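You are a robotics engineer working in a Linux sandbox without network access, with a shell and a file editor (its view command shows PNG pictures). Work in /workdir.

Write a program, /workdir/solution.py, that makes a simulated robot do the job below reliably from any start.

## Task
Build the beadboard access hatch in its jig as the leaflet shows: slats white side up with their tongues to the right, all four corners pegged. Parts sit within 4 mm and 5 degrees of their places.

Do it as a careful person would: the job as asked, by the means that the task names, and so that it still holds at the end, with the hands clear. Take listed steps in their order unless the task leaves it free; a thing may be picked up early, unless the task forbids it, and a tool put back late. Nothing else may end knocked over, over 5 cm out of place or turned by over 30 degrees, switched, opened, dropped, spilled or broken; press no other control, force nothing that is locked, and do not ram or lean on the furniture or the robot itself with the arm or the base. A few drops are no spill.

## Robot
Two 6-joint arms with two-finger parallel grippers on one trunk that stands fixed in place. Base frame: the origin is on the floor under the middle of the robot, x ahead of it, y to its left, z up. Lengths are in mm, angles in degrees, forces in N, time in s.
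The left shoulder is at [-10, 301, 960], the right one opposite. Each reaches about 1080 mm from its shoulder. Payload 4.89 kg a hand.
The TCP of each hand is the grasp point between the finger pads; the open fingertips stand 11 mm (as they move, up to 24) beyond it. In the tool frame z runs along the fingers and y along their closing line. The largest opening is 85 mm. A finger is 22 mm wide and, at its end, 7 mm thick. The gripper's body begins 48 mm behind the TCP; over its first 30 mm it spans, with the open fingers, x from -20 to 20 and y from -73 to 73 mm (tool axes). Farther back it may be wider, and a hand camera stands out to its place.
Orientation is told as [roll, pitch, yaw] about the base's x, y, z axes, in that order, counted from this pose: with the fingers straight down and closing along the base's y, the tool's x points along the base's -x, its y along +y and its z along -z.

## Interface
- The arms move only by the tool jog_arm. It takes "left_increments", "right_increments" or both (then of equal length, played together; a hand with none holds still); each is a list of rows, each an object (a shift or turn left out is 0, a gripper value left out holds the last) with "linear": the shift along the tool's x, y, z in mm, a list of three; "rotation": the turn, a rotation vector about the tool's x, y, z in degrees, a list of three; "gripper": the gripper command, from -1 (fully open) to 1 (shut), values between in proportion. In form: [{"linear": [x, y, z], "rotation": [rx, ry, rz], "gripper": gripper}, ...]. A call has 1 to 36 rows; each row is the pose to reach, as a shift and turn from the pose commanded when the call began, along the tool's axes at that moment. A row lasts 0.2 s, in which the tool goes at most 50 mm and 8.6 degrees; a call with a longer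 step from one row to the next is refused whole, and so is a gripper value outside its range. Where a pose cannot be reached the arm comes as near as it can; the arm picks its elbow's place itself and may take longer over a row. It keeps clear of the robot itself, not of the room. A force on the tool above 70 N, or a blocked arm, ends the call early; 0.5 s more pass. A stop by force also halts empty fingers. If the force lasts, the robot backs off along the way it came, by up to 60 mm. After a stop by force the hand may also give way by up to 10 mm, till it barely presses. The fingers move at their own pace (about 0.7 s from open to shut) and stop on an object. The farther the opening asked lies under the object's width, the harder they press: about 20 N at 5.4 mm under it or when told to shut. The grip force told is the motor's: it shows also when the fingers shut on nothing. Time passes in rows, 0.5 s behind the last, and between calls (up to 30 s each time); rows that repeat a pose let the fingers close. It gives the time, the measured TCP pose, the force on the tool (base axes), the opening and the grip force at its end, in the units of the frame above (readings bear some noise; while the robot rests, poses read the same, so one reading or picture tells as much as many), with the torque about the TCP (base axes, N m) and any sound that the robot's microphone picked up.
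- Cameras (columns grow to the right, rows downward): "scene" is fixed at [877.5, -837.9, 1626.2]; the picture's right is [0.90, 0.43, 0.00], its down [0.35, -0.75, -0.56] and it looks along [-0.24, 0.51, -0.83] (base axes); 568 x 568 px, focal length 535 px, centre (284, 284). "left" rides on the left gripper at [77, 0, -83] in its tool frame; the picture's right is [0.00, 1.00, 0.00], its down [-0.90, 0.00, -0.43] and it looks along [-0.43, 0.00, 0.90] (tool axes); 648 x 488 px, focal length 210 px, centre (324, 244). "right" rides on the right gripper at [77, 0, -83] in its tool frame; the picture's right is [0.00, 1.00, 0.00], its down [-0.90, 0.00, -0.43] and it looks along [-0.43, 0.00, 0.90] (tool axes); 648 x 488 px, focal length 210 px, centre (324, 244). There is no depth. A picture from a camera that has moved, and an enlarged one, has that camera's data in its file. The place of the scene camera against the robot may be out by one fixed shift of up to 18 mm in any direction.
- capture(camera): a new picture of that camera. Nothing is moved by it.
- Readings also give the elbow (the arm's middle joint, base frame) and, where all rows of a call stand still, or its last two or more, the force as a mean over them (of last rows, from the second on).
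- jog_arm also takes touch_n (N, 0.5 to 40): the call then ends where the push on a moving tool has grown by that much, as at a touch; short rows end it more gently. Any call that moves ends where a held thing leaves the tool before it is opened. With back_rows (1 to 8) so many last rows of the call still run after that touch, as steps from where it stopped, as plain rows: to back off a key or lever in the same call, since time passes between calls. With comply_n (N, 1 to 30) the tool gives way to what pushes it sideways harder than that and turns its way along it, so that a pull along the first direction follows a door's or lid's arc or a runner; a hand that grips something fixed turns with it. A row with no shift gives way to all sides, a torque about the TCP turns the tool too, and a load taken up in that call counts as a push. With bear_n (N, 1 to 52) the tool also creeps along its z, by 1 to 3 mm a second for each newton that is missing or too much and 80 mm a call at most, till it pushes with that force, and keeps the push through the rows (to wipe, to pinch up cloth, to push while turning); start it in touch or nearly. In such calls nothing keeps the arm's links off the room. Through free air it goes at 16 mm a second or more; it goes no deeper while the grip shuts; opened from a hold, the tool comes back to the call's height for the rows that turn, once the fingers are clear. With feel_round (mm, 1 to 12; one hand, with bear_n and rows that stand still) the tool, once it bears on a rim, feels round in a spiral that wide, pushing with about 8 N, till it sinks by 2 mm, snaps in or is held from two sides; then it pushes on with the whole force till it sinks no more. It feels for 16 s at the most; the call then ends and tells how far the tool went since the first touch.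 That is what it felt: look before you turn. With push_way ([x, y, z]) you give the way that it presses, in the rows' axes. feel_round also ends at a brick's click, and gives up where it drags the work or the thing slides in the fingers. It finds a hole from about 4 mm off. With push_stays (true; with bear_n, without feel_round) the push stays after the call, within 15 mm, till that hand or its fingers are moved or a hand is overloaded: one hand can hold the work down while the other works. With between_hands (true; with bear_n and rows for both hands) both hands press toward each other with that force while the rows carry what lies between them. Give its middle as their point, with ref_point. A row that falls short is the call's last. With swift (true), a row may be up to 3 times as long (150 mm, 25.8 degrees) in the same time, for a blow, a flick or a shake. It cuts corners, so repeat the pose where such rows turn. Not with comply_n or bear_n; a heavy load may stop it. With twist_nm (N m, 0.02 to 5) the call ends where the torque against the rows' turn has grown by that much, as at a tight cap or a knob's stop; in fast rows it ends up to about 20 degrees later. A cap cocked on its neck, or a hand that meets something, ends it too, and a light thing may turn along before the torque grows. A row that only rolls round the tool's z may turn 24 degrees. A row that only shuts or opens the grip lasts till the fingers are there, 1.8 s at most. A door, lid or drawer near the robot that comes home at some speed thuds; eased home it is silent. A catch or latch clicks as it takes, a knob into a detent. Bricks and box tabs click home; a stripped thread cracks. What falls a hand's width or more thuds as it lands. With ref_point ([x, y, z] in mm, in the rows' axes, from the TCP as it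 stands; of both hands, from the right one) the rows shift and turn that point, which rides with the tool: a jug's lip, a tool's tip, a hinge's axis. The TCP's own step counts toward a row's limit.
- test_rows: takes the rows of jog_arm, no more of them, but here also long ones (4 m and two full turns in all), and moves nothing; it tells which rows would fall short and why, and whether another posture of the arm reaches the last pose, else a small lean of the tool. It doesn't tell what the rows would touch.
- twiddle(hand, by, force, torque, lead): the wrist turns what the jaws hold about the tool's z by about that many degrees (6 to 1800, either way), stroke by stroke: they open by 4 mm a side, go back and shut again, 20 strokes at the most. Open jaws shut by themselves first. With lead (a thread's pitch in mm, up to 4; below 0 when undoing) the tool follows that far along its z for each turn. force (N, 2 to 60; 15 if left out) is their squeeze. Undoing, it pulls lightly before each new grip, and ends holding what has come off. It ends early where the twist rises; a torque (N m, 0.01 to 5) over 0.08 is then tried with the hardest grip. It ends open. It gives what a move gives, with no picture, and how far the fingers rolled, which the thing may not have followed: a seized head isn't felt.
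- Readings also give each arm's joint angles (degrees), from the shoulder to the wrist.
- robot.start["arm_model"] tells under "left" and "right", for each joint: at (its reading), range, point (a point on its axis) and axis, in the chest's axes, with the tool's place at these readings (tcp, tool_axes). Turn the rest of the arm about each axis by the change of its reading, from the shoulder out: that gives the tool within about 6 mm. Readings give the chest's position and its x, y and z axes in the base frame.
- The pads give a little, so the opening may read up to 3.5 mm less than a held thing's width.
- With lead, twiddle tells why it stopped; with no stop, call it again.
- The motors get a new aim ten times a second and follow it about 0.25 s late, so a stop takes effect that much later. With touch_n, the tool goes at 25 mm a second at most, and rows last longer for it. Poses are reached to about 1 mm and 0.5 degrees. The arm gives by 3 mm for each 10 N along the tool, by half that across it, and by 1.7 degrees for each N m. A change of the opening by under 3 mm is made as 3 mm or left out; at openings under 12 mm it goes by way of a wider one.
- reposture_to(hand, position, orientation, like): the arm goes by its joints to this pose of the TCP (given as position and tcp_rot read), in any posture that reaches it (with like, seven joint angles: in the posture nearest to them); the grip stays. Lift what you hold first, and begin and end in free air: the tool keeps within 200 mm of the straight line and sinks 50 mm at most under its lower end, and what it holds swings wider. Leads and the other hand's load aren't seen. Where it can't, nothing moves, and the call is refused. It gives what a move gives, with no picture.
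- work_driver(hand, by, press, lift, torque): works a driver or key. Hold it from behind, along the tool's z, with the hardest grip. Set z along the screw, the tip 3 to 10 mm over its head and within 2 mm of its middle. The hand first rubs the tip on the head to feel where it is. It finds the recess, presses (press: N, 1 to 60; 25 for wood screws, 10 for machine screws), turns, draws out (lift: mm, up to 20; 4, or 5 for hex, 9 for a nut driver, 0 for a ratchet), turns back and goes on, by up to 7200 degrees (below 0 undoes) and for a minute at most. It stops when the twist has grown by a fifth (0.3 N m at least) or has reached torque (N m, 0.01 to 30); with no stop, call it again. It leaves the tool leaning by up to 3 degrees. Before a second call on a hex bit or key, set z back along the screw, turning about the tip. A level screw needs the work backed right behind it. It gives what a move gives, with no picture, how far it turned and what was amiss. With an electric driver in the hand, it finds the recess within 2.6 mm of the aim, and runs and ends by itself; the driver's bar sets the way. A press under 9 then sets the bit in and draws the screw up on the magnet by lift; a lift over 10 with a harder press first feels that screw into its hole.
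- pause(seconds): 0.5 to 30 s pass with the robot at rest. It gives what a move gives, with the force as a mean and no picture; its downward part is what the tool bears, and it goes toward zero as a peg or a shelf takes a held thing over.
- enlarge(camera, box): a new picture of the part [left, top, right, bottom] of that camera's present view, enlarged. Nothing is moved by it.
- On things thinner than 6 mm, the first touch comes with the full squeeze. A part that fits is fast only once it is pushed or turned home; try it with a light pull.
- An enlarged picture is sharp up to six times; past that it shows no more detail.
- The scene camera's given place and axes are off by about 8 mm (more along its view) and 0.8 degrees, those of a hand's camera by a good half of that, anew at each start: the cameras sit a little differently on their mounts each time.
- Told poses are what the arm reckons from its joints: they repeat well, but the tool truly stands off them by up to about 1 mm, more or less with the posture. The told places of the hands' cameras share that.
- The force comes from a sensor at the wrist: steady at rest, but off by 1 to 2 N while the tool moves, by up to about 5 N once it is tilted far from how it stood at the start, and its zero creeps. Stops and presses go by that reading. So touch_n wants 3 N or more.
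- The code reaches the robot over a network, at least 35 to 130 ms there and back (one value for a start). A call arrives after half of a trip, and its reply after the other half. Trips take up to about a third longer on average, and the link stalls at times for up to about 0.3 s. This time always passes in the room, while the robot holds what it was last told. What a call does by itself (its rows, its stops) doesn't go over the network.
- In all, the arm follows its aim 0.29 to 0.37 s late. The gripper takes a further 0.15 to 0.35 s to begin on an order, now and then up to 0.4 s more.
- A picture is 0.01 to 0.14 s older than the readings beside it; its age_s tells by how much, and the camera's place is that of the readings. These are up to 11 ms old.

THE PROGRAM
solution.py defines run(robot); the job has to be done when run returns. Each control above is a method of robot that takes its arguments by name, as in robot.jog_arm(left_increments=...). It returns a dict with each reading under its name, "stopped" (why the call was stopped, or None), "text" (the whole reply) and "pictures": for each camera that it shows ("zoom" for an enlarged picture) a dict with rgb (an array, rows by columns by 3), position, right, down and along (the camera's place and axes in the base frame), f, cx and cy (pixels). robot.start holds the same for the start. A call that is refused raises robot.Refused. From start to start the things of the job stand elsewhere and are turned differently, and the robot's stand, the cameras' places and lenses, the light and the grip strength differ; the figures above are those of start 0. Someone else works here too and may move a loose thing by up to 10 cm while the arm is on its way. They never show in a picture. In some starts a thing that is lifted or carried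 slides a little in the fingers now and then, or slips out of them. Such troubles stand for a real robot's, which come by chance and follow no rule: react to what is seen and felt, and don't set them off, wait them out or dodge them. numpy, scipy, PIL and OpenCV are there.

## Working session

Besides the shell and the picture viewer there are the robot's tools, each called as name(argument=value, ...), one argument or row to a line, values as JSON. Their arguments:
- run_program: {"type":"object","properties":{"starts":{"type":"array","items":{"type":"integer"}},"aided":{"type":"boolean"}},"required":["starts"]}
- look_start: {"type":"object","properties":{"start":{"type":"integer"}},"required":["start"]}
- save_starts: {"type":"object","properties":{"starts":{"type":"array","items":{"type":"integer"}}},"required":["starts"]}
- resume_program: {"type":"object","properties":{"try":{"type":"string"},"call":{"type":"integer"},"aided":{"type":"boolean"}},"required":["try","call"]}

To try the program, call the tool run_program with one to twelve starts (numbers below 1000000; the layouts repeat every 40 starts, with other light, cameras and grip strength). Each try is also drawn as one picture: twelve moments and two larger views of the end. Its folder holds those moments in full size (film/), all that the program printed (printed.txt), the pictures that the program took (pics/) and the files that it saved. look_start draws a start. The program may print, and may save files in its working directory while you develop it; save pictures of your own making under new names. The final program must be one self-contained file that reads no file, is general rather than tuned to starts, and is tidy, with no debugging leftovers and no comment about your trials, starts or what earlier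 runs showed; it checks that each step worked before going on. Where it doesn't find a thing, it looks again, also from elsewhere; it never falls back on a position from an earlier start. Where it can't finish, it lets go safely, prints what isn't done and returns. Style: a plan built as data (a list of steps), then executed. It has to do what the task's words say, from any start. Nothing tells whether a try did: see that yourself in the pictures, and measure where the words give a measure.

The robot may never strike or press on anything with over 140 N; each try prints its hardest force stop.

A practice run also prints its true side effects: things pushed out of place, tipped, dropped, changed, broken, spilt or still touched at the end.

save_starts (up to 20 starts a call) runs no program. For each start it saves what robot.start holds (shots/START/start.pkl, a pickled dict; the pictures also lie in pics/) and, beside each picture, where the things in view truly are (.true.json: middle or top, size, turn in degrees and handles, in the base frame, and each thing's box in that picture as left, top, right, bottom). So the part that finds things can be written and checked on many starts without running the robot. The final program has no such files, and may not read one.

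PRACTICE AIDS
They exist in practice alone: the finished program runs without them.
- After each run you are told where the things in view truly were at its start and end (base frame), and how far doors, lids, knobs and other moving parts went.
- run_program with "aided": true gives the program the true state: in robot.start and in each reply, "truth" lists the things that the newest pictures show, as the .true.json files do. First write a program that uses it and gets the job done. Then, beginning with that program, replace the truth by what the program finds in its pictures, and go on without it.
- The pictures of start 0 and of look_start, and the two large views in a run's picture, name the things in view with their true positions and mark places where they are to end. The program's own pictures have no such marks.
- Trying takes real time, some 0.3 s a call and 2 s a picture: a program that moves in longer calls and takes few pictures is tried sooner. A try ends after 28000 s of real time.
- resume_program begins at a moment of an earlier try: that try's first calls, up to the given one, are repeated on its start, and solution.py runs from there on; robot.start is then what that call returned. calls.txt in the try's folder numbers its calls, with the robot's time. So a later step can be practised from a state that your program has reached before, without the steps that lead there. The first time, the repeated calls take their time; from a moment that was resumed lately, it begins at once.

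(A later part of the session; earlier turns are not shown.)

```bash
cd /workdir; wc -l src/*; cat dev/build.sh dev/head.py dev/final_head.py; cat src/a_geometry.py src/b_arm.py
```

```text
   73 src/a_geometry.py
  146 src/b_arm.py
  225 src/c_view.py
  268 src/d_things.py
  117 src/e_grips.py
  265 src/f_hand.py
  478 src/g_job.py
 1572 total
#!/bin/bash
# dev/build.sh [final]
cd /workdir; python3 dev/mk.py $1
import copy
import itertools
from collections import namedtuple
import pickle
import cv2
import numpy as np
from numpy.lib.stride_tricks import sliding_window_view
from scipy.spatial.transform import Rotation
np.set_printoptions(precision=2, suppress=True, linewidth=200)
class DBG:
    views, lines = [], []
    def view(v):
        DBG.views.append(dict(rgb=v.rgb.astype(np.uint8), f=v.f, centre=v.centre, told=v.told, tool=v.tool, camera=v.camera, clear=v.clear.astype(np.uint8)))
        log("   [pic %d]" % (len(DBG.views) - 1))
    def save(job):
        pickle.dump(dict(views=DBG.views, frame=job.arm.frame, mount=job.hand.mount), open("dbg.pkl", "wb"))
        open("log.txt", "w").write("\n".join(DBG.lines) + "\n")
        DBG.views.clear(); DBG.lines.clear()
def log(*a): DBG.lines.append(" ".join("%.2f" % x if isinstance(x, float) else str(x) for x in a))
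def six(T): return np.r_[T[:3, 3], rotation_of(T)]
"""Builds the beadboard access hatch in its jig.

The right arm does the work, and its camera finds and checks everything; the left arm only moves out of the way.
PLAN, at the end, lists the steps.
"""
import copy
import itertools
from collections import namedtuple

import cv2
import numpy as np
from numpy.lib.stride_tricks import sliding_window_view
from scipy.spatial.transform import Rotation
# ---------------------------------------------------------------- geometry
# A pose is a 4 x 4 matrix; lengths are in mm and angles in degrees.

FINGERS_DOWN = np.diag([-1.0, 1.0, -1.0, 1.0])


def shift(x=0.0, y=0.0, z=0.0):
    T = np.eye(4)
    T[:3, 3] = x, y, z
    return T


def turn(x=0.0, y=0.0, z=0.0):
    """The pose turned by a rotation vector."""
    T = np.eye(4)
    T[:3, :3] = cv2.Rodrigues(np.radians([x, y, z]).astype(float))[0]
    return T


def nudge(six):
    return shift(*six[:3]) @ turn(*six[3:])


def inverse(T):
    return np.linalg.inv(T)


def apply(T, points):
    return np.asarray(points, float) @ T[:3, :3].T + T[:3, 3]


def rotation_of(T):
    return Rotation.from_matrix(T[:3, :3]).as_rotvec(degrees=True)


def apart(A, B):
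    """Distance and angle between two poses."""
    D = inverse(A) @ B
    return np.linalg.norm(D[:3, 3]), np.linalg.norm(rotation_of(D))


def heading(T):
    return np.degrees(np.arctan2(T[1, 0] - T[0, 1], T[0, 0] + T[1, 1]))


def slope(T):
    return np.degrees(np.arccos(min(1.0, abs(T[2, 2]))))


def roll(T):
    """How far a pose is turned about its own x axis out of level."""
    return np.degrees(np.arctan2(T[2, 1], T[2, 2]))


def levelled(T):
    return shift(*T[:3, 3]) @ turn(z=heading(T))


def raised(T, height):
    return shift(z=height) @ T


def at_height(T, z):
    return raised(T, z - T[2, 3])


def hand_at(x, y, z, yaw=0.0, lean=0.0):
    """A tool pose; at yaw 0 the camera is on the -x side, and a positive lean lifts it."""
    return shift(x, y, z) @ turn(z=yaw) @ turn(y=lean) @ FINGERS_DOWN


def box_corners(x, y, z):
    return np.array([[a, b, c] for a in x for b in y for c in z], float)
# ---------------------------------------------------------------- the arm

class Trouble(Exception):
    """A step did not work out."""


class Crowded(Trouble):
    """The fingers found no room beside a thing."""


def tip_length(gap):
    """How far the fingertips stand beyond the TCP at this opening."""
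    return np.interp(gap, [0, 15, 30, 47, 55, 65, 85], [24.1, 24.5, 23.7, 21.7, 20.3, 17.9, 11.2])


class Arm:
    """One arm. Its poses and forces are told in `frame`, which is at first the base frame."""

    def __init__(self, robot, side):
        self.robot, self.side = robot, side
        self.model = robot.start["arm_model"][side]
        self.frame = np.eye(4)
        self.chest = shift(*robot.start["chest position"])
        self.chest[:3, :3] = np.transpose(robot.start["chest axes"])
        self.read(robot.start)
        self.aim, self.readings = self.pose, 1

    def work_in(self, frame):
        """Goes over to another frame, given in the present one."""
        self.frame = self.frame @ frame
        self.chest, self.pose, self.aim = (inverse(frame) @ T for T in (self.chest, self.pose, self.aim))

    def read(self, reply):
        side = self.side
        pose = shift(*reply[side + "_position"])
        pose[:3, :3] = Rotation.from_euler("xyz", reply[side + "_tcp_rot"], degrees=True).as_matrix()
        self.pose = inverse(self.frame) @ pose @ FINGERS_DOWN
        self.force = (reply.get(side + "_mean force") or reply[side + "_wrist_force"]) @ self.frame[:3, :3]
        self.moment = reply[side + "_moment"] @ self.frame[:3, :3]
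        self.gap, self.squeeze = reply[side + "_finger_gap"], reply[side + "_finger_force"]
        self.stopped = reply["stopped"]

    def forward(self, joints):
        """The tool's pose at these joint angles, and its Jacobian."""
        T, lines = self.chest, []
        for angle, point, axis in zip(joints - self.model["at"], self.model["point"], self.model["axis"]):
            lines.append((apply(T, point), T[:3, :3] @ axis))
            T = T @ shift(*point) @ turn(*np.multiply(axis, angle)) @ shift(*np.negative(point))
        tool = shift(*self.model["tcp"])
        tool[:3, :3] = np.transpose(self.model["tool_axes"])
        T = T @ tool
        points, axes = np.array(lines).transpose(1, 0, 2)
        return T, np.hstack([np.radians(np.cross(axes, T[:3, 3] - points)), axes]).T

    def reaches(self, target):
        """Whether the arm gets there with a bent elbow and its joints well within their ranges."""
        joints = np.array(self.model["at"], float)
        for _ in range(40):
            T, J = self.forward(joints)
            miss = np.r_[target[:3, 3] - T[:3, 3], rotation_of(target @ inverse(T))]
            if np.abs(miss).max() < 0.3:
                break
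            step = np.linalg.solve(J.T @ J + 0.002 * np.eye(len(joints)), J.T @ miss)
            joints += step * min(1.0, 25 / np.abs(step).max())
            joints[3] = max(joints[3], 8.0)
        else:
            return False
        joints[-1] = (joints[-1] + 180) % 360 - 180
        low, high = np.transpose(self.model["range"])
        inside = (joints > low + 6) & (joints < high - 6) | (low == high)
        return bool(inside.all() and joints[3] > 16 and 30 < joints[5] < 150)

    def yaw_of(self, T):
        """The tool's yaw, counted so that the wrist does not pass its end stop."""
        x, y = T[:2, 3] - apply(self.chest, self.model["point"][0])[:2]
        middle = np.degrees(np.arctan2(y, x) - np.arcsin(min(1.0, 134 / np.hypot(x, y))))
        return (heading(T @ FINGERS_DOWN) - middle + 180) % 360 - 180 + middle

    def between(self, A, B, pace):
        """Poses on the straight way from A to B, at most `pace` mm and 8 degrees apart."""
        yaws = self.yaw_of(A), self.yaw_of(B)
        leans = [turn(z=-yaw) @ shift(*-T[:3, 3]) @ T for yaw, T in zip(yaws, (A, B))]
        lean = rotation_of(inverse(leans[0]) @ leans[1])
        way = B[:3, 3] - A[:3, 3]
        count = int(max(np.linalg.norm(way) / pace, (abs(yaws[1] - yaws[0]) + np.linalg.norm(lean)) / 8)) + 1
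        return [shift(*A[:3, 3] + s * way) @ turn(z=yaws[0] + s * (yaws[1] - yaws[0])) @ leans[0] @ turn(*s * lean)
                for s in np.arange(1, count + 1) / count]

    def jog(self, poses, gap=None, **options):
        """One call through these poses; tells whether it ran to its end.

        Rows count from the commanded pose, which the readings show only roughly, so it is tracked as `aim`.
        """
        rows = []
        for T in poses:
            step = inverse(self.aim) @ T
            rows.append({"linear": step[:3, 3].tolist(), "rotation": rotation_of(step).tolist()})
            if gap is not None:
                rows[-1]["gripper"] = float(np.clip(1 - gap / 42.5, -1, 1))
        self.read(self.robot.jog_arm(**{self.side + "_increments": rows}, **options))
        start, self.aim = self.aim, poses[-1]
        if self.stopped and "touch_n" in options:
            way = (self.aim - start)[:3, 3]
            self.aim = shift(*way * (way @ (self.pose - self.aim)[:3, 3]) / (way @ way + 1e-9)) @ self.aim
            self.readings = min(self.readings, 2)
        distance, angle = apart(self.pose, self.aim)
        if distance > 8 or angle > 4 or "bear_n" in options or self.stopped and "touch_n" not in options:
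            self.aim, self.readings = self.pose, 1
        return not self.stopped

    def move(self, *targets, pace=45.0, gap=None, **options):
        """Goes straight from target to target; tells whether it arrived without a stop."""
        poses = [self.aim]
        for target in targets:
            poses += self.between(poses[-1], target, pace)
        poses = poses[1:] + poses[-1:]
        while len(poses) > 36:
            if not self.jog(poses[:30], gap, **options):
                return False
            poses = poses[30:]
        return self.jog(poses, gap, **options)

    def fly(self, *targets, **options):
        """A move through free air, after which the reading also corrects the tracked aim."""
        if not self.move(*targets, **options):
            raise Trouble("the hand was stopped on its way: " + str(self.stopped))
        self.readings = min(self.readings + 1, 6)
        miss = inverse(self.aim) @ self.pose
        self.aim = self.aim @ nudge(np.r_[miss[:3, 3], rotation_of(miss)] / self.readings)

    def touches(self, target, force=4.0, pace=2.0):
        """Goes slowly and straight toward the target; tells whether it met something first."""
        return not self.move(target, pace=pace, touch_n=force)

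    def line_up(self, target, exact=(1,), free=(1, 0, 0), offsets=(0.0, 0.8, -0.8, 1.6)):
        """Goes to the target. As the arm moves in small jumps, it tries places along the `free` way
        till the `exact` coordinates are right."""
        for offset in offsets:
            self.fly(shift(*np.multiply(free, offset)) @ target)
            if np.linalg.norm((self.pose - target)[exact, 3]) < 0.4 * len(exact) ** 0.7:
                break
        if np.linalg.norm((self.pose - target)[exact, 3]) > 4:
            raise Trouble("the arm does not reach the place")

    def open_to(self, gap):
        self.jog([self.aim] * 3, gap)
```

```bash
cd /workdir; cat src/c_view.py
```

```text
# ---------------------------------------------------------------- pictures

BRIGHT = np.array([1.0, 1.0, 1.0]) / 3
BLUE = np.array([-1.0, 0.0, 1.0])
RED = np.array([1.5, -2.0, 0.0])
GAMMA = 2.2
CAMERA_ON_TOOL = np.array([77.0, 0.0, -83.0])


class View:
    """A picture of the hand's camera, with the camera's pose and what the fingers hide."""

    def __init__(self, picture, tool, gap, frame=np.eye(4), mount=np.eye(4)):
        self.rgb = np.asarray(picture["rgb"], np.float32)
        self.light = self.rgb ** GAMMA
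        self.f, self.centre = picture["f"], np.array([picture["cx"], picture["cy"]])
        self.told = shift(*apply(tool, CAMERA_ON_TOOL))
        self.told[:3, :3] = frame[:3, :3].T @ np.transpose([picture["right"], picture["down"], picture["along"]])
        self.tool, self.camera = tool, self.told @ mount
        self.clear = np.ones(self.rgb.shape[:2], np.float32)
        self.clear[[0, -1], :] = self.clear[:, [0, -1]] = 0
        tip, half = tip_length(gap), gap / 2
        for side in (-1, 1):
            pad = box_corners((-12, 12.5), (side * (half - 1), side * (half + 10)), (tip - 40, tip + 1))
            knuckle = box_corners((-14, 15), (side * (half - 1), side * (half + 27)), (tip - 50, tip - 33))
            root = box_corners((-20, 21), (side * 3, side * 76), (-68, -62))
            self.hide(apply(tool, pad))
            self.hide(apply(tool, np.vstack([knuckle, root])))
        self.hide(apply(tool, box_corners((-20, 20), (-76, 76), (-68, -50))))

    def hide(self, corners):
        hull = cv2.convexHull(np.round(self.project(corners)).clip(-9999, 9999).astype(np.int32))
        cv2.fillConvexPoly(self.clear, hull, 0.0)

    def without(self, boxes):
        """The same view with what these boxes cover left out."""
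        view = copy.copy(self)
        view.clear = self.clear.copy()
        for corners in boxes:
            view.hide(corners)
        return view

    def project(self, points, camera=None):
        camera = self.camera if camera is None else camera
        q = (np.asarray(points, float) - camera[:3, 3]) @ camera[:3, :3]
        return q[..., :2] / np.maximum(q[..., 2:], 1e-3) * self.f + self.centre

    def on_level(self, pixel, z):
        """Where the ray of a pixel meets the height z."""
        ray = self.camera[:3, :3] @ np.r_[(np.asarray(pixel) - self.centre) / self.f, 1.0]
        return self.camera[:3, 3] + ray * (z - self.camera[2, 3]) / min(ray[2], -0.05)

    def read(self, layer, pixels):
        grid = (pixels - 0.5).clip(-9, 9999).astype(np.float32)
        grid = grid.reshape(-1, pixels.shape[-2], 2)
        values = cv2.remap(layer, grid[..., 0], grid[..., 1], cv2.INTER_LINEAR)
        return values.reshape(pixels.shape[:-1] + layer.shape[2:])

    def colours(self, points):
        """The colours at these points, and which of them are in sight."""
        pixels = self.project(points)
        return self.read(self.rgb, pixels), self.read(self.clear, pixels) > 0.99


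class Outline:
    """Points along a thing's edges, each with the colour that drops across it outward."""

    def __init__(self):
        self.rows = []

    def line(self, a, b, profile, colour=BRIGHT, spacing=4.0):
        """An edge with the thing on its left; the outermost (offset, z) of the profile is what shows."""
        a, b = np.array(a, float), np.array(b, float)
        length = np.linalg.norm(b - a)
        along = (b - a) / length
        out = np.array([along[1], -along[0]])
        profile = (list(profile) * 3)[:3]
        for s in np.linspace(2.5, length - 2.5, max(2, int(length / spacing))):
            choices = [[*a + along * s + out * offset, z] for offset, z in profile]
            self.rows.append((choices, [*along, 0], [*out, 0], colour, False))
        return self

    def polygon(self, corners, profile, colour=BRIGHT, spacing=4.0):
        for a, b in zip(corners, corners[1:] + corners[:1]):
            self.line(a, b, profile, colour, spacing)
        return self

    def hole(self, centre, radius, colour=BRIGHT, count=16):
        for angle in np.linspace(0, 2 * np.pi, count, endpoint=False):
            out = -np.array([np.cos(angle), np.sin(angle), 0])
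            self.rows.append(([centre - radius * out] * 3, [-out[1], out[0], 0], out, colour, True))
        return self

    def done(self):
        self.choices, self.along, self.out, self.colour, self.small = (np.array(c) for c in zip(*self.rows))
        return self

    def facing(self, view, pose, reach):
        """The edge points as the view has them: place on the thing, outward direction in the picture, colour."""
        pixels = view.project(apply(pose, self.choices))
        along = view.project(apply(pose, self.choices[:, 0] + self.along)) - pixels[:, 0]
        out = view.project(apply(pose, self.choices[:, 0] + self.out)) - pixels[:, 0]
        normal = along[:, ::-1] * [1, -1] / (np.linalg.norm(along, axis=1, keepdims=True) + 1e-9)
        normal *= np.sign((normal * out).sum(1, keepdims=True))
        outermost = np.einsum("nkc,nc->nk", pixels, normal).argmax(1)
        use = ~self.small | (reach <= 3.0)
        return self.choices[np.arange(len(normal)), outermost][use], normal[use], self.colour[use]


def edges_near(view, outline, pose, reach):
    """Looks across the outline for its edges, up to `reach` mm either way.

    Gives the points on the thing, the directions, the pixels found, the strengths and the pixels per mm.
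    """
    points, normal, colour = outline.facing(view, pose, reach)
    scale = view.f / max(40.0, (inverse(view.camera) @ pose)[2, 3])
    span = int(2 * max(1.5, reach * scale))
    width = min(max(2, span // 2), 8)
    span += width + 1
    offsets = np.arange(-span, span + 1) / 2
    pixels = view.project(apply(pose, points))
    across = pixels[:, None] + offsets[None, :, None] * normal[:, None]
    clear = sliding_window_view(view.read(view.clear, across), 2 * width + 1, axis=1).min(2) > 0.99
    seen = clear[:, np.abs(offsets[width:-width]) <= 1].all(1)
    points, normal, colour, pixels, across, clear = (a[seen] for a in (points, normal, colour, pixels, across, clear))
    if not len(points):
        return points, normal, pixels, np.zeros(0), scale
    beside = normal[:, None, ::-1] * [1, -1]
    linear = reach <= 3 and colour.min() > 0  # in linear light, blur does not move a bright thing's edge
    colours = sum(view.read(view.light if linear else view.rgb, across + s * beside) for s in (-1, 0, 1)) / 3
    if linear:
        colours /= GAMMA * (colours.mean((1, 2), keepdims=True) + 200) ** (1 - 1 / GAMMA)
    levels = np.einsum("nkc,nc->nk", colours, colour)
    kernel = np.sign(np.arange(width, -width - 1, -1)) / width
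    drop = sliding_window_view(levels, len(kernel), axis=1) @ kernel * clear
    offsets = offsets[width:-width]
    best = (drop * np.exp(-0.5 * (offsets / offsets[-1]) ** 2)).argmax(1).clip(1, len(offsets) - 2)
    rows = np.arange(len(best))
    before, peak, after = (drop[rows, best + k] for k in (-1, 0, 1))
    fine = ((before - after) / np.minimum(before - 2 * peak + after, -1e-6) / 4).clip(-0.5, 0.5)
    return points, normal, pixels + (offsets[best] + fine)[:, None] * normal, peak, scale


def fit(outline, views, place, spread, reaches, mount=None):
    """Fits numbers, each expected within its `spread` of zero, so that the outline lies on the pictures' edges.

    `place` makes the thing's pose from the numbers and `mount` the camera's seat, if that is sought too.
    Gives the numbers and the share of the edge points in sight that lie on an edge.
    """
    spread = np.array(spread, float)
    numbers, support = np.zeros(len(spread)), 0.0
    for reach in reaches:
        found = [edges_near(view, outline, place(numbers), reach) for view in views]
        strengths = np.concatenate([f[3] for f in found])
        if len(strengths) < 12:
            return numbers, 0.0
        usual = max(8.0, np.percentile(strengths, 70))
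        weights = (strengths / (0.5 * usual)).clip(0, 1)

        def misses(values):
            pose, parts = place(values), []
            for view, (points, normal, pixels, _, _) in zip(views, found):
                camera = view.told @ mount(values) if mount else None
                parts.append(((view.project(apply(pose, points), camera) - pixels) * normal).sum(1))
            return np.concatenate(parts)

        tolerance = max(0.3, 0.2 * reach * found[0][4])
        for widen in (3.0, 1.5, 1.0, 1.0):
            miss = misses(numbers)
            J = np.transpose([(misses(numbers + step) - miss) / 0.01 for step in 0.01 * np.eye(len(spread))])
            trust = weights / (1 + (miss / (widen * tolerance)) ** 2) ** 2 / (3 * tolerance) ** 2
            numbers -= np.linalg.solve(J.T @ (J * trust[:, None]) + np.diag(spread ** -2),
                                       J.T @ (trust * miss) + numbers / spread ** 2)
        if mount:
            for view in views:
                view.camera = view.told @ mount(numbers)
        near = np.abs(misses(numbers)) < max(0.7, 0.6 * found[0][4])
        support = np.mean(near & (strengths > max(5.0, 0.2 * usual)))
    return numbers, support


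def refine(outline, views, pose, spread, reaches):
    """The pose with which the outline fits the pictures best, and how well it does."""
    numbers, support = fit(outline, views, lambda six: pose @ nudge(six), np.maximum(spread, 1e-3), reaches)
    return pose @ nudge(numbers), support


def best_places(view, layer, z, pattern, yaws, allowed, apart_by, count):
    """Slides and turns a pattern over one layer of a picture, laid out on the level z; gives the best poses.

    The pattern makes a score from `mean(xs, ys)`, the layer's mean over a rectangle in the thing's frame.
    """
    height = view.camera[2, 3] - z
    cell, middle = max(1.5, height / 130), view.on_level(view.centre - [0, 0.25 * view.f], z)
    steps = np.arange(-1.5 * height, 1.5 * height, cell)
    grid = np.dstack([*np.meshgrid(steps, steps), np.zeros((len(steps),) * 2)])
    layer = np.dstack([layer * view.clear, view.clear]).astype(np.float32)
    peaks = []
    for yaw in yaws:
        points = apply(shift(*middle) @ turn(z=yaw), grid)
        flat = view.read(layer, view.project(points))

        def mean(xs, ys):
            size = [max(1, round((b - a) / cell)) for a, b in (xs, ys)]
            moved = np.float32([[1, 0, -np.mean(xs) / cell], [0, 1, -np.mean(ys) / cell]])
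            sums = cv2.warpAffine(cv2.blur(flat, size), moved, flat.shape[1::-1])
            return np.where(sums[..., 1] > 0.25, sums[..., 0] / (sums[..., 1] + 1e-6), np.nan)

        score = np.nan_to_num(pattern(mean)) * allowed(points[..., 0], points[..., 1])
        score = score.astype(np.float32)
        tops = (score > 0) & (score == cv2.dilate(score, np.ones((11, 11))))
        peaks += [(value, yaw, point) for value, point in zip(score[tops], points[tops])]
    poses = []
    for _, yaw, point in sorted(peaks, key=lambda peak: -peak[0])[:40 * len(yaws)]:
        if len(poses) < count and not any((np.abs(apply(inverse(T), point)[:2]) < apart_by).all() for T in poses):
            poses.append(shift(*point) @ turn(z=yaw))
    return poses


def anywhere(x, y):
    return np.ones(np.shape(x), bool)


def within(x, y, xs, ys):
    return (x > xs[0]) & (x < xs[1]) & (y > ys[0]) & (y < ys[1])
```

```bash
cd /workdir; cat src/d_things.py
```

```text
# ---------------------------------------------------------------- the things
# The jig's frame: the origin is on its floor at the middle of the left fence's inner face;
# x is the leaflet's right, y runs toward the leaflet.

BENCH, BATTEN_TOP, PLATE_TOP, FENCE_TOP, HATCH_TOP = -12.0, -2.0, 7.0, 10.0, 24.0
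FENCE_Y, FENCE_END, PLATE_X, PLATE_Y, BASE_END, BASE_Y = 110.5, 197.0, (46.3, 204.0), 63.7, 295.0, 128.0


def jig_outline():
    def chamfered(top):
        return [(0, top - 1), (-1, top), (0, 1)]

    outline = Outline()
    left, right = PLATE_X
    outline.polygon([(left, -PLATE_Y), (right, -PLATE_Y), (right, PLATE_Y), (left, PLATE_Y)], chamfered(PLATE_TOP), BLUE)
    for a, b in (((0, 8 - FENCE_Y), (0, FENCE_Y - 8)), ((FENCE_END, -FENCE_Y), (8, -FENCE_Y)),
                 ((8, FENCE_Y), (FENCE_END, FENCE_Y))):
        outline.line(a, b, chamfered(FENCE_TOP), BLUE)
    for a, b in ((2 - BASE_Y, -FENCE_Y), (FENCE_Y, BASE_Y - 2)):
        outline.line((FENCE_END, a), (FENCE_END, b), chamfered(FENCE_TOP), BLUE, 2.0)
    rim = [(FENCE_END + 8, -BASE_Y), (BASE_END, -BASE_Y), (BASE_END, BASE_Y), (FENCE_END + 8, BASE_Y)]
    for a, b in zip(rim, rim[1:]):
        outline.line(a, b, [(0, -1), (-1, 0), (0, -11)], -BLUE)
    for centre in box_corners((-9.6, 185.0), (-119.0, 119.0), (10.3,)):
        outline.hole(centre, 3.35, BLUE)
    return outline.done()


JIG = jig_outline()


class Shape:
    """A kind of board. Its frame: the origin under its middle, x along it, the groove or tongue at -y."""

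    def __init__(self, name, size, outline, marks, clear_mark, grip_height):
        self.name, self.size, self.outline = name, size, outline.done()
        self.marks, self.clear_mark = np.array(marks, float), clear_mark
        self.grip_height = grip_height

    def box(self, pose, margin=0.0):
        x, y, z = self.size
        return apply(pose, box_corners((-x / 2 - margin, x / 2 + margin), (-y / 2 - margin, y / 2 + margin),
                                       (0, z + margin)))

    def marked(self, view, pose, slack=0.0):
        """How much darker the thing's holes or bead lines, sought within `slack`, are than the places opposite."""
        contrasts = [0.0]
        for aside in np.arange(-slack, slack + 0.1, 0.5):
            (dark, seen), (light, also) = (view.colours(apply(pose @ shift(y=aside), self.marks[:, k])) for k in (0, 1))
            if (seen & also).any():
                contrasts.append(1 - dark[seen & also].sum() / light[seen & also].sum())
        return max(contrasts)

    def brightness(self, view, pose, xs, ys, share=50):
        """A percentile of the brightness at a grid of places level with the thing's top; nan if none is in sight."""
        colours, seen = view.colours(apply(pose, box_corners(xs, ys, self.size[2:])))
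        return np.percentile(colours[seen].mean(1), share) if seen.any() else np.nan

    def beside(self, view, pose):
        """The brightness beyond each of the two long edges."""
        xs = np.linspace(-0.35, 0.35, 12) * self.size[0]
        return [self.brightness(view, pose, xs, (28 * side, 33 * side)) for side in (-1, 1)]

    def shows(self, view, pose, support):
        """Whether a fit is to be believed. Where part of the outline is missing, marks and a bright face make up for it."""
        half = self.size[0] / 2
        face = self.brightness(view, pose, np.linspace(-0.7, 0.7, 12) * half, (-4, 4, 12), 15)
        ends = [self.brightness(view, pose, (end * (half + 7), end * (half + 12)), range(-15, 16, 6)) for end in (-1, 1)]
        marks = min(self.marked(view, pose, 2.0) / self.clear_mark, 1.0)
        log("    shows", self.name, support, float(marks), float(face / np.fmin(*self.beside(view, pose))), float(face / np.fmax(*ends)))
        stands_out = face > 1.45 * np.fmin(*self.beside(view, pose)) and (marks == 1 or face > 1.15 * np.fmax(*ends))
        return support > 0.9 or support + marks / 4 > 0.85 and stands_out


def stile_shape():
    outline = Outline().polygon([(-110, -22.5), (110, -22.5), (110, 22.5), (-110, 22.5)], [(0, 24)])
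    holes = [(x, -9.5, 24) for x in (-91.5, 91.5)]
    for hole in holes:
        outline.hole(np.array(hole), 4.2)
    return Shape("stile", (220, 45, 24), outline, [(hole, np.add(hole, (0, 19, 0))) for hole in holes], 0.45, 13.0)


def rail_shape():
    body, tenon = [(0, 24)], [(0, 17)]
    outline = Outline().line((-80, -22.5), (80, -22.5), body).line((80, 22.5), (-80, 22.5), body)
    outline.line((80, -14.5), (105, -14.5), tenon).line((105, 22.5), (80, 22.5), tenon)
    outline.line((-105, -14.5), (-80, -14.5), tenon).line((-80, 22.5), (-105, 22.5), tenon)
    tip = [(0, 16), (-1, 17)]
    outline.line((106, -14.5), (106, 22.5), tip, spacing=3.0).line((-106, 22.5), (-106, -14.5), tip, spacing=3.0)
    outline.line((80, -22.5), (80, -14.5), body).line((-80, -14.5), (-80, -22.5), body)
    holes = [(x, 4, 17) for x in (-93, 93)]
    for hole in holes:
        outline.hole(np.array(hole), 4.3)
    return Shape("rail", (212, 45, 24), outline, [(hole, np.add(hole, (0, -12, 0))) for hole in holes], 0.45, 13.0)


def slat_shape():
    end = [(0, 10)]
    outline = Outline().line((-72.5, -23.5), (72.5, -23.5), [(0, 6.3), (-5.8, 10)])
    outline.line((72.5, 23.5), (-72.5, 23.5), [(0, 9.2), (-0.8, 10)])
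    outline.line((72.5, -17), (72.5, 23), end, spacing=2.0).line((-72.5, 23), (-72.5, -17), end, spacing=2.0)
    beads = [((x, -y, 10), (x, y, 10)) for x in range(-60, 61, 6) for y in (9.5, 15.5, 18.5)]
    return Shape("slat", (145, 47, 10), outline, beads, 0.1, 1.5)


def block_shape():
    outline = Outline().polygon([(-85, -15), (85, -15), (85, 15), (-85, 15)], [(0, 17)])
    screws = [((x, 0, 17), (x, 10, 17)) for x in (-76, 76)]
    return Shape("peg block", (170, 30, 17), outline, screws, 0.3, 0.0)


STILE, RAIL, SLAT, BLOCK = stile_shape(), rail_shape(), slat_shape(), block_shape()
HOLE = Outline().hole(np.zeros(3), 4.2, count=40).done()


def like(shape):
    """The shapes that this one could be taken for, itself among them."""
    return [STILE, RAIL] if shape in (STILE, RAIL) else [shape]


def rings(*sections):
    angles = np.linspace(0, 2 * np.pi, 32, endpoint=False)
    return np.array([[r * np.cos(a), r * np.sin(a), z] for r, z in sections for a in angles])


class Peg:
    """A peg's silhouette. Its frame: the origin in the middle of its head, z from the tip to the head."""
    name, tip, top = "peg", -26.0, 8.0
    head, shank = rings((7.5, -4), (7.5, 4), (5.5, top)), rings((4, -4), (4, tip + 1.5), (2.8, tip))

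    def box(self, pose, margin=0.0):
        side = (-7.5 - margin, 7.5 + margin)
        return apply(pose, box_corners(side, side, (self.tip - margin, self.top + margin)))

    def hulls(self, view, pose):
        for points in (self.head, self.shank):
            pixels = view.project(apply(pose, points)).astype(np.float32)
            order = cv2.convexHull(pixels, returnPoints=False)[:, 0]
            yield points[order], pixels[order]

    def facing(self, view, pose, reach):
        hulls, places, normals = list(self.hulls(view, pose)), [], []
        for (points, pixels), (_, other) in zip(hulls, hulls[::-1]):
            sides = np.roll(pixels, -1, 0) - pixels
            lengths = np.linalg.norm(sides, axis=1)
            way = np.r_[0, np.cumsum(lengths)]
            for at in np.linspace(0, way[-1], 36, endpoint=False):
                k = np.searchsorted(way, at, "right") - 1
                part = (at - way[k]) / lengths[k]
                if cv2.pointPolygonTest(other, (pixels[k] + part * sides[k]).tolist(), True) < -0.02 * way[-1]:
                    places.append(points[k] + part * (points[(k + 1) % len(points)] - points[k]))
                    normals.append(sides[k, ::-1] * [1, -1] / lengths[k])
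        return np.array(places), np.array(normals), np.tile(RED, (len(places), 1))

    def overlap(self, view, blob, pose):
        """How well the silhouette covers a patch of the picture, from 0 to 1."""
        drawn = np.zeros(blob.shape, np.uint8)
        for _, pixels in self.hulls(view, pose):
            cv2.fillConvexPoly(drawn, np.round(pixels - 0.5).clip(-9999, 9999).astype(np.int32), 1)
        drawn = (drawn > 0) & (view.clear > 0)
        return (drawn & blob).sum() / max(1, (drawn | blob).sum())


PEG = Peg()


# ---------------------------------------------------------------- finding things in a picture

def jig_in(view, z):
    """The jig's pose, told by its blue plate and fences with the brown floor between them."""
    def pattern(mean):
        blue = [mean((-70, 70), (-55, 55)), mean((-140, -126), (-120, 120)),
                mean((-125, 70), (-126, -111)), mean((-125, 70), (111, 126))]
        floor = [mean((-118, -85), (-100, 100)), mean((-110, 70), (-104, -70)),
                 mean((-110, 70), (70, 104)), mean((90, 160), (-120, 120))]
        return np.mean(blue, 0) + np.min(blue, 0) - np.mean(floor, 0) - np.max(floor, 0)

    layer = (view.rgb @ BLUE / (view.rgb @ BRIGHT + 20)).clip(-0.4, 0.4)
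    found = [refine(JIG, [view], pose @ shift(x=-125), (15, 15, 10, 0.5, 0.5, 4), (16, 10, 6, 4))
             for pose in best_places(view, layer, z, pattern, range(0, 360, 6), anywhere, (60, 60), 3)]
    pose, support = max(found, key=lambda f: f[1], default=(None, 0.0))
    return levelled(pose) if support > 0.55 else None


def read_board(view, shapes, rough, spread=(8, 5, 3, 3, 3, 5), reaches=(9, 5, 3, 2)):
    """Which of these shapes lies about there, and which way round: shape and pose, or None."""
    found = []
    for shape, yaw in itertools.product(shapes, (0, 180)):
        pose, support = refine(shape.outline, [view], rough @ turn(z=yaw), spread, reaches)
        merit = support + shape.marked(view, pose, 2.0) / shape.clear_mark - yaw / 4000
        found.append((merit, shape, pose, support))
    _, shape, pose, support = max(found, key=lambda f: f[0])
    return (shape, pose) if shape.shows(view, pose, support) else None


def boards_in(view, shapes, level, allowed):
    """The boards of these like-sized shapes that lie about on this level at allowed places, as (shape, pose)."""
    half, side, height = np.multiply(shapes[0].size, (0.5, 0.5, 1))

    def pattern(mean):
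        inner = (5 - side, side - 5)
        board = np.min([mean((a * half, b * half), inner) for a, b in ((-0.95, -0.5), (-0.5, 0.5), (0.5, 0.95))], 0)
        sides = [mean((-half, half), ys) for ys in ((-side - 11, -side - 2), (side + 2, side + 11))]
        ends = [mean(xs, inner) for xs in ((-half - 16, -half - 2), (half + 2, half + 16))]
        return board - (2 * np.max(sides, 0) + np.sum(sides, 0) + 2 * np.fmax(*ends)) / 6

    layer = view.rgb.min(2) if SLAT in shapes else view.rgb @ BRIGHT
    found = []
    for rough in best_places(view, layer, level + height, pattern, range(0, 180, 4), allowed, (half, 28), 7):
        readings = (read_board(view, shapes, rough @ shift(along, 0, -height)) for along in (0, -14, 14))
        board = next(filter(None, readings), None)
        if board and all(apart(board[1], other)[0] > 25 for _, other in found):
            found.append(board)
    return found


def redness(colours):
    return np.log((colours[..., 0] + 8) / (colours[..., 1] + 8))


def floor_redness(views, jig):
    """How red the jig's brown floor looks in this light; the pegs are redder."""
    points = apply(jig, box_corners(range(215, 290, 10), range(-110, 111, 10), (0,)))
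    return np.median(np.concatenate([redness(colours[seen]) for colours, seen in (v.colours(points) for v in views)]))


def peg_patches(view, floor):
    """Patches of the pegs' colour and size, as (mask, middle pixel)."""
    red = redness(cv2.GaussianBlur(view.rgb, (0, 0), max(0.8, view.f / 500))) > floor + 0.07
    count, labels, stats, middles = cv2.connectedComponentsWithStats((red * view.clear).astype(np.uint8))
    patches = []
    for k in range(1, count):
        depth = apply(inverse(view.camera), view.on_level(middles[k], 5.0))[2]
        if 45 < stats[k, cv2.CC_STAT_AREA] * (depth / view.f) ** 2 < 900:
            patches.append((labels == k, middles[k] + 0.5))
    return patches


def meeting_point(views, pixels):
    """The point nearest to the rays of these pixels."""
    A, b = np.zeros((3, 3)), np.zeros(3)
    for view, pixel in zip(views, pixels):
        ray = view.on_level(pixel, 0.0) - view.camera[:3, 3]
        across = np.eye(3) - np.outer(ray, ray) / (ray @ ray)
        A, b = A + across, b + across @ view.camera[:3, 3]
    return np.linalg.solve(A, b)


def read_peg(views, near, floor):
    """The pose of the peg that these close views show near a point, or None."""
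    patches = [min(peg_patches(view, floor), key=lambda p: np.linalg.norm(p[1] - view.project(near)), default=None)
               for view in views]
    if any(patch is None for patch in patches):
        return None
    middle = meeting_point(views, [pixel for _, pixel in patches])

    def overlap(pose):
        return np.mean([PEG.overlap(view, mask, pose) for view, (mask, _) in zip(views, patches)])

    attitudes = [(0, 0), (0, 180), *((yaw, tilt) for tilt in (25, 55, 85, 120) for yaw in range(0, 360, 24))]
    guesses = [shift(*middle) @ turn(z=yaw) @ turn(y=tilt) @ shift(z=4) for yaw, tilt in attitudes]
    fits = [refine(PEG, views, guess, (5, 5, 5, 25, 25, 0), (5, 4, 3, 2, 1.2))[0]
            for guess in sorted(guesses, key=overlap)[-4:]]
    pose = max(fits, key=lambda pose: overlap(pose) - 0.05 * (pose[2, 2] < -0.5))
    log("  peg read", pose[:3, 3], "axis", pose[:3, 2], "overlap", overlap(pose))
    if overlap(pose) < 0.6:
        return None
    return shift(*pose[:3, 3]) if pose[2, 2] > np.cos(np.radians(18)) else pose
```

```bash
cd /workdir; cat src/e_grips.py src/f_hand.py
```

```text
# ---------------------------------------------------------------- room for the hand

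def hand_points(gap):
    """Points on the fingers, gripper, camera and wrist, in the tool's frame."""
    tip, half = tip_length(gap), gap / 2
    fingers = [box_corners(np.linspace(-11, 11, 5), side * np.array([half, half + 7.3 + 0.1 * up]), (tip - up,))
               for side in (-1, 1) for up in (0, 4, 9, 16, 26)]
    knuckles = box_corners((-14, 0, 14), np.linspace(-half - 27, half + 27, 8), (tip - 38,))
    body = box_corners((-38, 0, 38), (-62, -30, 0, 30, 62), (-65, -110))
    camera = CAMERA_ON_TOOL + box_corners((-24, 0, 24), (-24, 0, 24), (-24, 12))
    wrist = box_corners((-60, 0, 60), (-60, 0, 60), (-190, -280))
    return np.vstack([*fingers, knuckles, body, camera, wrist])


def solid(xs, ys, zs, pose=np.eye(4)):
    """An obstacle: a box, as the pose of its middle and its half sizes."""
    return pose @ shift(*np.mean([xs, ys, zs], 1)), np.diff([xs, ys, zs])[:, 0] / 2


def solid_of(shape, pose):
    corners = shape.box(np.eye(4))
    return solid(*np.transpose([corners.min(0), corners.max(0)]), pose)


FIXTURES = [
    solid((-900, 900), (-900, 900), (-99, BENCH)),
    solid((-18, BASE_END), (-BASE_Y, BASE_Y), (-99, 0)),
    solid(PLATE_X, (-PLATE_Y, PLATE_Y), (-99, PLATE_TOP)),
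    solid((-18, 0), (-BASE_Y, BASE_Y), (-99, FENCE_TOP)),
    solid((-18, FENCE_END), (-BASE_Y, -FENCE_Y), (-99, FENCE_TOP)),
    solid((-18, FENCE_END), (FENCE_Y, BASE_Y), (-99, FENCE_TOP)),
    solid((-260, 300), (0, 200), (0, 330), shift(0, 137, BENCH) @ turn(x=-33)),  # the leaflet
]


def distance_to(obstacles, points):
    """The least distance between the obstacles and these points; below zero, one is inside."""
    least = np.inf
    for pose, half in obstacles:
        beyond = np.abs((points - pose[:3, 3]) @ pose[:3, :3]) - half
        least = min(least, (np.linalg.norm(beyond.clip(0), axis=1) + beyond.max(1).clip(None, 0)).min())
    return least


def clearance(tool, gap, obstacles):
    return distance_to(obstacles, apply(tool, hand_points(gap)))


Grip = namedtuple("Grip", "yaw along room")


def tool_on(shape, pose, grip):
    """The tool's pose for a grip on a board's long edges: the closing line level, the fingertips at its grip height."""
    _, width, height = shape.size
    low = height / 2 + width / 2 * abs(np.sin(np.radians(roll(pose))))
    middle = pose @ shift(z=height / 2) @ turn(x=-roll(pose))
    return middle @ hand_at(grip.along, 0, shape.grip_height - low + tip_length(width), grip.yaw)


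def best_grip(shape, pose, yaw, obstacles):
    """The grip near a board's middle that leaves the fingers most room, with its merit."""
    def merit(grip):
        room = clearance(tool_on(shape, pose, grip), shape.size[1] + grip.room, obstacles)
        return min(room, 3.0) + grip.room / 10 - abs(grip.along) / 30

    grips = [Grip(yaw, along, room) for along in (0, -15, 15, -30, 30) for room in (9, 5)]
    return max((merit(grip), grip) for grip in grips)


def head_grips(pose, slant):
    """Ways to hold a peg so that it can then be set upright into a hole, as (tool pose, width held, drawback).

    A `slant` below zero is the lean that the hand needs at that hole.
    """
    head, axis = pose[:3, 3], pose[:3, 2]
    tilt = np.degrees(np.arccos(axis[2]))
    if tilt == 0:
        return [(hand_at(*head, yaw, slant) @ shift(z=depth - tip_length(15)), 15, abs(yaw - 90) / 300 + (9 - depth) / 6)
                for yaw in range(-45, 181, 15) for depth in (9.0, 6.0, 3.0)]
    grips = []
    for (yaw, sign), lean in itertools.product(((0, 1), (180, -1)), range(-30, 56, 3)):
        yaw += np.degrees(np.arctan2(axis[1], axis[0]))
        angle = lean - sign * tilt
        for aside in (0.0, 3.0, 6.0) if -43 < angle < (slant or 43) else ():
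            tool = hand_at(*head, yaw, lean) @ shift(np.sign(lean) * aside, 0, 3 + abs(angle) / 40 - tip_length(15))
            grips.append((tool, 15, abs(angle) / 40 + aside / 5 + abs(lean) / 100))
    return grips


def rough_grips(pose):
    """Ways to hold a peg just to lay it down elsewhere, as (tool pose, width held, drawback)."""
    points = apply(pose, np.vstack([PEG.head, rings(*((4, z) for z in np.linspace(PEG.tip, -4, 12)))]))
    grips = []
    for yaw, aside, depth in itertools.product(range(-45, 135, 9), (0, -4, 4, -7, 7), (3.0, 5.5)):
        tool = hand_at(*pose[:3, 3], yaw) @ shift(aside, 0, depth - tip_length(15))
        x, y, z = apply(inverse(tool), points).T
        ys = y[(np.abs(x) < 11.5) & (z < tip_length(15) + 1)]
        skew = abs(tool[:3, 1] @ pose[:3, 2])
        drawback = 3 * skew * np.sqrt(1 - min(skew, 1) ** 2) + skew + abs(aside) / 7 + (5.5 - depth) / 5
        grips.append((tool @ shift(y=(ys.min() + ys.max()) / 2), np.ptp(ys), drawback))
    return grips


def roomiest(grips, obstacles):
    """Of these grips, the best that leaves the hand room: its tool pose, opening and clearance."""
    options = [(tool, width + room, clearance(tool, width + room, obstacles), drawback - room / 15)
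               for tool, width, drawback in grips for room in (4, 7, 12)]
    return max(options, key=lambda o: min(o[2], 3.0) + 3 * min(o[2] - 1, 0) - o[3], default=(None, 0, -np.inf))[:3]


def upright(held, tip, yaw):
    """The tool's pose, at this yaw, that holds the peg upright with its tip at a point."""
    axis = FINGERS_DOWN[:3, :3] @ held[:3, 2]
    righting = np.cross(axis, [0, 0, 1])
    righting *= np.degrees(np.arccos(axis[2].clip(-1, 1))) / (np.linalg.norm(righting) + 1e-9)
    tool = turn(z=yaw) @ turn(*righting) @ FINGERS_DOWN
    return shift(*tip - apply(tool @ held, [0, 0, PEG.tip])) @ tool
# ---------------------------------------------------------------- seeing and handling

SKY = 41.0        # above this height the hand and its load clear the hatch and its seated pegs
OVER_PEGS = 62.0  # and above this one, a peg that is not yet pressed home
SHUT = 0.0


class Hand:
    """The working arm with its camera: looks, takes, carries and lets go."""

    def __init__(self, robot):
        self.robot, self.arm = robot, Arm(robot, "right")
        self.mount = np.eye(4)              # how the camera truly sits
        self.lens = self.floor_red = None
        self.load = self.held = None        # the kind of thing in the fingers, and its pose in the tool's frame
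        self.asked = SHUT                   # the opening asked for to squeeze it

    @property
    def carried(self):
        return self.arm.pose @ self.held

    def holds(self):
        return self.load is not None and self.arm.gap > self.asked + 3

    def picture(self):
        picture = self.robot.capture(camera="right")["pictures"]["right"]
        view = View(picture, self.arm.pose, self.arm.gap, self.arm.frame, self.mount)
        self.lens = view, inverse(view.tool) @ view.camera
        DBG.view(view)
        return view

    def close_up(self, point, radius):
        """An enlarged picture of what lies within a radius of the point."""
        view, seat = self.lens
        camera = self.arm.pose @ seat
        height, width = view.clear.shape
        half = np.clip(radius * view.f / apply(inverse(camera), point)[2], height / 12, height / 2)
        half = np.array([half * width / height, half])
        middle = np.clip(view.project(point, camera), half, [width, height] - half)
        box = [int(round(v)) for v in (*middle - half, *middle + half)]
        picture = self.robot.enlarge(camera="right", box=box)["pictures"]["zoom"]
        view = View(picture, self.arm.pose, self.arm.gap, self.arm.frame, self.mount)
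        DBG.view(view)
        return view

    def aloft(self, tool):
        """The same pose, raised if need be till the hand and its load pass over everything."""
        points = hand_points(15)
        if self.load is not None:
            points = np.vstack([points, self.load.box(self.held)])
        return raised(tool, max(0.0, SKY - apply(tool, points)[:, 2].min()))

    def travel(self, target, gap=None):
        """Goes up, over and down to the target. The hand turns upright and well in front of the leaflet."""
        arm, way = self.arm, []
        if apart(arm.aim, target)[1] > 10 or np.linalg.norm((target - arm.aim)[:2, 3]) > 15:
            way = [self.aloft(arm.aim), self.aloft(target)]
        if abs(arm.yaw_of(target) - arm.yaw_of(arm.aim)) > 30:
            way[1:1] = [self.aloft(hand_at(min(T[0, 3], 300), min(T[1, 3], 10), T[2, 3], arm.yaw_of(T))) for T in way]
        way = [T for T, after in zip(way, way[1:] + [target]) if max(apart(T, after)) > 0.5]
        arm.fly(*way, target, gap=gap)

    def look(self, pose, gap=85):
        self.travel(pose, gap)
        return self.picture()

    def find_jig(self):
        """Finds the jig, and with it how the camera sits; from then on the arm works in the jig's frame."""
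        arm = self.arm
        arm.work_in(inverse(arm.frame))
        arm.fly(at_height(arm.aim, max(1060.0, arm.aim[2, 3])))
        for x, y, yaw in ((620, -200, 0), (700, -350, 45), (560, -120, 90), (720, -260, 0)):
            arm.fly(hand_at(x, y, 1060, yaw))
            jig = jig_in(self.picture(), 752.0)
            if jig is not None:
                break
        else:
            raise Trouble("the jig was not found")
        arm.work_in(jig)
        poses = hand_at(140, 0, 150), hand_at(125, -60, 120, -90, 25), hand_at(50, 0, 120, 180, 25), hand_at(125, 30, 130, 90)
        views = [self.look(pose) for pose in poses]

        def calibrate(pose, height_spread, reaches):
            for view in views:
                view.camera = view.told
            numbers, support = fit(JIG, views, lambda n: pose @ shift(*n[:3]) @ turn(z=n[3]),
                                   (20, 20, height_spread, 3, 6, 6, 6, 1, 1, 1), reaches, lambda n: nudge(n[4:]))
            log("  calib", numbers, support)
            if support < 0.6:
                raise Trouble("the jig's edges were not clear")
            return pose @ shift(*numbers[:3]) @ turn(z=numbers[3]), nudge(numbers[4:])

        jig, self.mount = calibrate(np.eye(4), 10, (14, 8, 4, 3, 2, 1.5))
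        on_plate = jig @ hand_at(150, 0, PLATE_TOP + tip_length(SHUT), 90)
        self.travel(raised(on_plate, 8), SHUT)
        if not arm.touches(raised(on_plate, -6), pace=1.5):
            raise Trouble("the jig's plate was not felt")
        log("  plate felt", arm.pose[2, 3] - on_plate[2, 3], arm.force)
        jig = raised(jig, arm.pose[2, 3] - on_plate[2, 3])
        arm.fly(raised(arm.aim, 40))
        jig, self.mount = calibrate(jig, 0.1, (10, 6, 4, 3, 2, 1.5))
        self.floor_red = floor_redness(views, jig)
        arm.work_in(jig)

    def take(self, shape, pose, tool, opening, asked):
        """Comes down round a thing from just over it, shuts the fingers and lifts it."""
        arm = self.arm
        if arm.touches(tool, 5.0, 3.0) and arm.pose[2, 3] > tool[2, 3] + 1.5:
            log("  met", arm.pose[2, 3] - tool[2, 3], arm.stopped)
            raise Crowded(f"the fingers met something beside the {shape.name}")
        arm.open_to(asked)
        self.load, self.held, self.asked = shape, inverse(arm.pose) @ pose, asked
        log("  grip", arm.gap, arm.squeeze, arm.force, six(inverse(tool) @ arm.pose))
        if not self.holds() or arm.gap > opening - 1.5:
            self.let_go(opening)
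            raise Trouble(f"the fingers did not get the {shape.name}")
        arm.fly(raised(arm.aim, 30), pace=15.0)

    def let_go(self, gap):
        self.arm.open_to(gap)
        self.load = None
        self.arm.move(raised(self.arm.aim, 25))

    def put_down(self, pose):
        """Sets the load down in this pose and lets go; tells whether the place was free."""
        tool = pose @ inverse(self.held)
        self.travel(self.aloft(tool))
        self.arm.touches(raised(tool, -8), 4.0, 4.0)
        log("  put down", pose[:3, 3], self.arm.pose[2, 3] - tool[2, 3])
        if self.arm.pose[2, 3] > tool[2, 3] + (18 if self.load is PEG else 8):
            return False
        self.let_go(self.arm.gap + 9)
        return True

    def within_reach(self, shape, pose):
        tool = hand_at(*pose[:3, 3]) @ shift(z=-tip_length(shape.size[1]))
        return self.arm.reaches(tool) and self.arm.reaches(raised(tool, 70))

    def draw_nearer(self, shape, pose):
        """Draws a board that is too far off to grip toward the bench's front."""
        way = next((way for way in range(20, 240, 20) if self.within_reach(shape, shift(y=15 - way) @ pose)), 120)
        self.draw(shape, pose, (0, -way))

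    def draw(self, shape, pose, way):
        """Sets two fingertips lightly on a board and draws it along."""
        arm = self.arm
        along = (heading(pose) + 90) % 180 - 90
        for lean, skew in itertools.product(range(20, 51, 5), (0, 20)):
            opening = 46 if skew == 0 and abs(along) < 25 else 14
            yaw = -90 - skew + along * (abs(along) < 25)
            tool = hand_at(*apply(pose, (0, 0, shape.size[2])), yaw, lean) @ shift(11, 0, -tip_length(opening))
            if (skew == 0 or lean == 50) and arm.reaches(tool) and arm.reaches(self.aloft(tool)):
                break
        else:
            raise Trouble(f"the {shape.name} is out of reach")
        self.travel(raised(tool, 18), opening)
        if not arm.touches(raised(tool, -9), 4.0):
            raise Trouble(f"the {shape.name} is not where it was seen")
        log("  drawing", lean, skew, way, arm.pose[2, 3] - tool[2, 3], arm.force)
        arm.move(raised(arm.aim, -1.5))
        log("    pressed", arm.pose[2, 3] - tool[2, 3], arm.force)
        arm.touches(shift(*way) @ arm.aim, 15.0, 5.0)
        log("    drawn", (arm.pose - tool)[:3, 3], arm.force, arm.stopped)
        arm.fly(self.aloft(arm.aim))

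    def take_board(self, shape, pose, yaw, obstacles):
        """Takes a board with the hand at this yaw to it; gives where it lay."""
        width = shape.size[1]
        for _ in range(3):
            merit, grip = best_grip(shape, pose, yaw, obstacles)
            view = self.look(raised(tool_on(shape, pose, grip), 52), width + 12)
            kind, seen = read_board(view, like(shape), pose, (8, 5, 5, 6, 6, 5), (9, 5, 3, 2, 1.5)) or (None, pose)
            log("  hover", kind and kind.name, six(inverse(pose) @ seen), "z %.1f slope %.1f" % (seen[2, 3], slope(seen)), merit, tuple(grip), six(pose))
            if kind is not shape or distance_to(obstacles, apply(seen, [(0, 0, shape.size[2] / 2)])) < -1:
                raise Trouble(f"the {shape.name} is not where it was seen")
            settled = max(apart(pose, seen)) < 8
            pose = levelled(seen) if slope(seen) < 2.5 else seen
            if settled:
                break
        else:
            raise Trouble(f"the {shape.name} could not be made out")
        tool = tool_on(shape, pose, grip)
        self.arm.fly(raised(tool, shape.box(pose)[:, 2].max() + 5 - tool[2, 3] + tip_length(width)), gap=width + grip.room)
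        try:
            self.take(shape, pose, tool, width + grip.room, width - 12)
        except Crowded:
            near, far = shape.beside(view, pose)
            self.arm.fly(self.aloft(self.arm.aim))
            self.draw(shape, pose, pose[:2, 1] * (24 if far < near else -24))
            raise
        return pose

    def see_board(self):
        """Looks how the board sits in the fingers now."""
        view = self.picture()
        fits = (refine(self.load.outline, [view], self.carried @ turn(y=pitch), (8, 1, 3, 1.5, 6, 1), (9, 5, 3, 2, 1.5))
                for pitch in (0, -10, 10))
        pose, support = next((found for found in fits if found[1] > 0.6), (None, 0))
        if pose is None or not self.holds():
            raise Trouble(f"the {self.load.name} is not in the fingers as it should be")
        log("  in hand", six(inverse(self.carried) @ pose), support, "gap", self.arm.gap)
        self.held = inverse(view.tool) @ pose

    def regrip(self, height):
        """Lets go of the board, which lies on the jig's floor, and takes it anew with the fingertips at this height."""
        arm, width = self.arm, self.load.size[1]
        pose = at_height(levelled(self.carried), 0.0)
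        arm.open_to(width + 6)
        arm.move(hand_at(*arm.pose[:2, 3], height + tip_length(width), heading(arm.pose @ FINGERS_DOWN)))
        arm.open_to(self.asked)
        self.held = inverse(arm.pose) @ pose
        self.see_board()

    def slant_at(self, x, y):
        """The least lean toward the robot with which the hand works at this place."""
        return next((lean for lean in (0, -9, -18) if self.arm.reaches(
            hand_at(x, y, OVER_PEGS, 90, lean) @ shift(z=-tip_length(SHUT)))), -24)

    def pointing(self, point, radius):
        """The tool's pose in which the shut fingertips rest on a flat spot of this radius."""
        lean = self.slant_at(*point[:2])
        return raised(hand_at(*point, 90, lean), -radius * np.radians(lean)) @ shift(z=-tip_length(SHUT))

    def push(self, tips, way, force):
        """Pushes with the shut fingers, whose tips come down at the given point; gives where they stop."""
        arm = self.arm
        tool = self.pointing(tips, 11.0)
        self.travel(raised(tool, OVER_PEGS - tips[2]), SHUT)
        arm.fly(raised(tool, HATCH_TOP + 5 - tips[2]))
        if arm.touches(tool, 5.0, 4.0):
            raise Trouble("the fingers met something on their way down")
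        arm.touches(shift(*way) @ tool, force)
        end = apply(arm.pose, (0, 0, tip_length(SHUT)))
        log("  push", end, arm.force, bool(arm.stopped))
        back = shift(*-4 * np.divide(way, np.linalg.norm(way))) @ arm.aim
        arm.move(back, raised(back, OVER_PEGS - tips[2]))
        return end

    def find_peg(self, near):
        """The pose of the peg near this point, from two close views."""
        over = hand_at(near[0], near[1], max(near[2], 8.0) + 58, 90 if near[1] < 20 else 0)
        views = []
        for pose in (over @ shift(x=-CAMERA_ON_TOOL[0]), over):
            self.travel(pose, 60)
            views.append(self.close_up(near, 38))
        pose = read_peg(views, near, self.floor_red)
        if pose is None:
            raise Trouble("the peg is not where it was seen")
        return pose

    def see_peg(self, view, felt):
        """Looks how the peg sits in the fingers now. One view leaves open how far it is from the camera:
        unless its height was just felt, it is taken to have slid along its axis rather than across."""
        across, axis = np.array([0.0, 1.0, 0.0]), self.held[:3, 2] * [1, 0, 1]
        axis /= np.linalg.norm(axis)
        start = shift(self.held[0, 3], 0, self.held[2, 3])
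        start[:3, :3] = np.transpose([np.cross(across, axis), across, axis])
        spread = (2.5, 0.7, 0.3, 1.5, 8, 0) if felt else (0.6, 0.7, 4, 1.5, 8, 0)
        fits = [refine(PEG, [view], view.tool @ start @ shift(z=-slid) @ turn(y=pitch), spread, (5, 4, 3, 2, 1.2))
                for slid in ((0,) if felt else (0, 5)) for pitch in (0, -14, 14)]
        pose, support = max(fits, key=lambda found: round(found[1], 1))
        log("  peg in hand", six(inverse(view.tool @ start) @ pose), support, self.arm.gap, np.array([f[1] for f in fits]))
        if not self.holds():
            raise Trouble("the peg is no longer in the fingers")
        self.held = inverse(view.tool) @ pose if support > 0.5 else start
```

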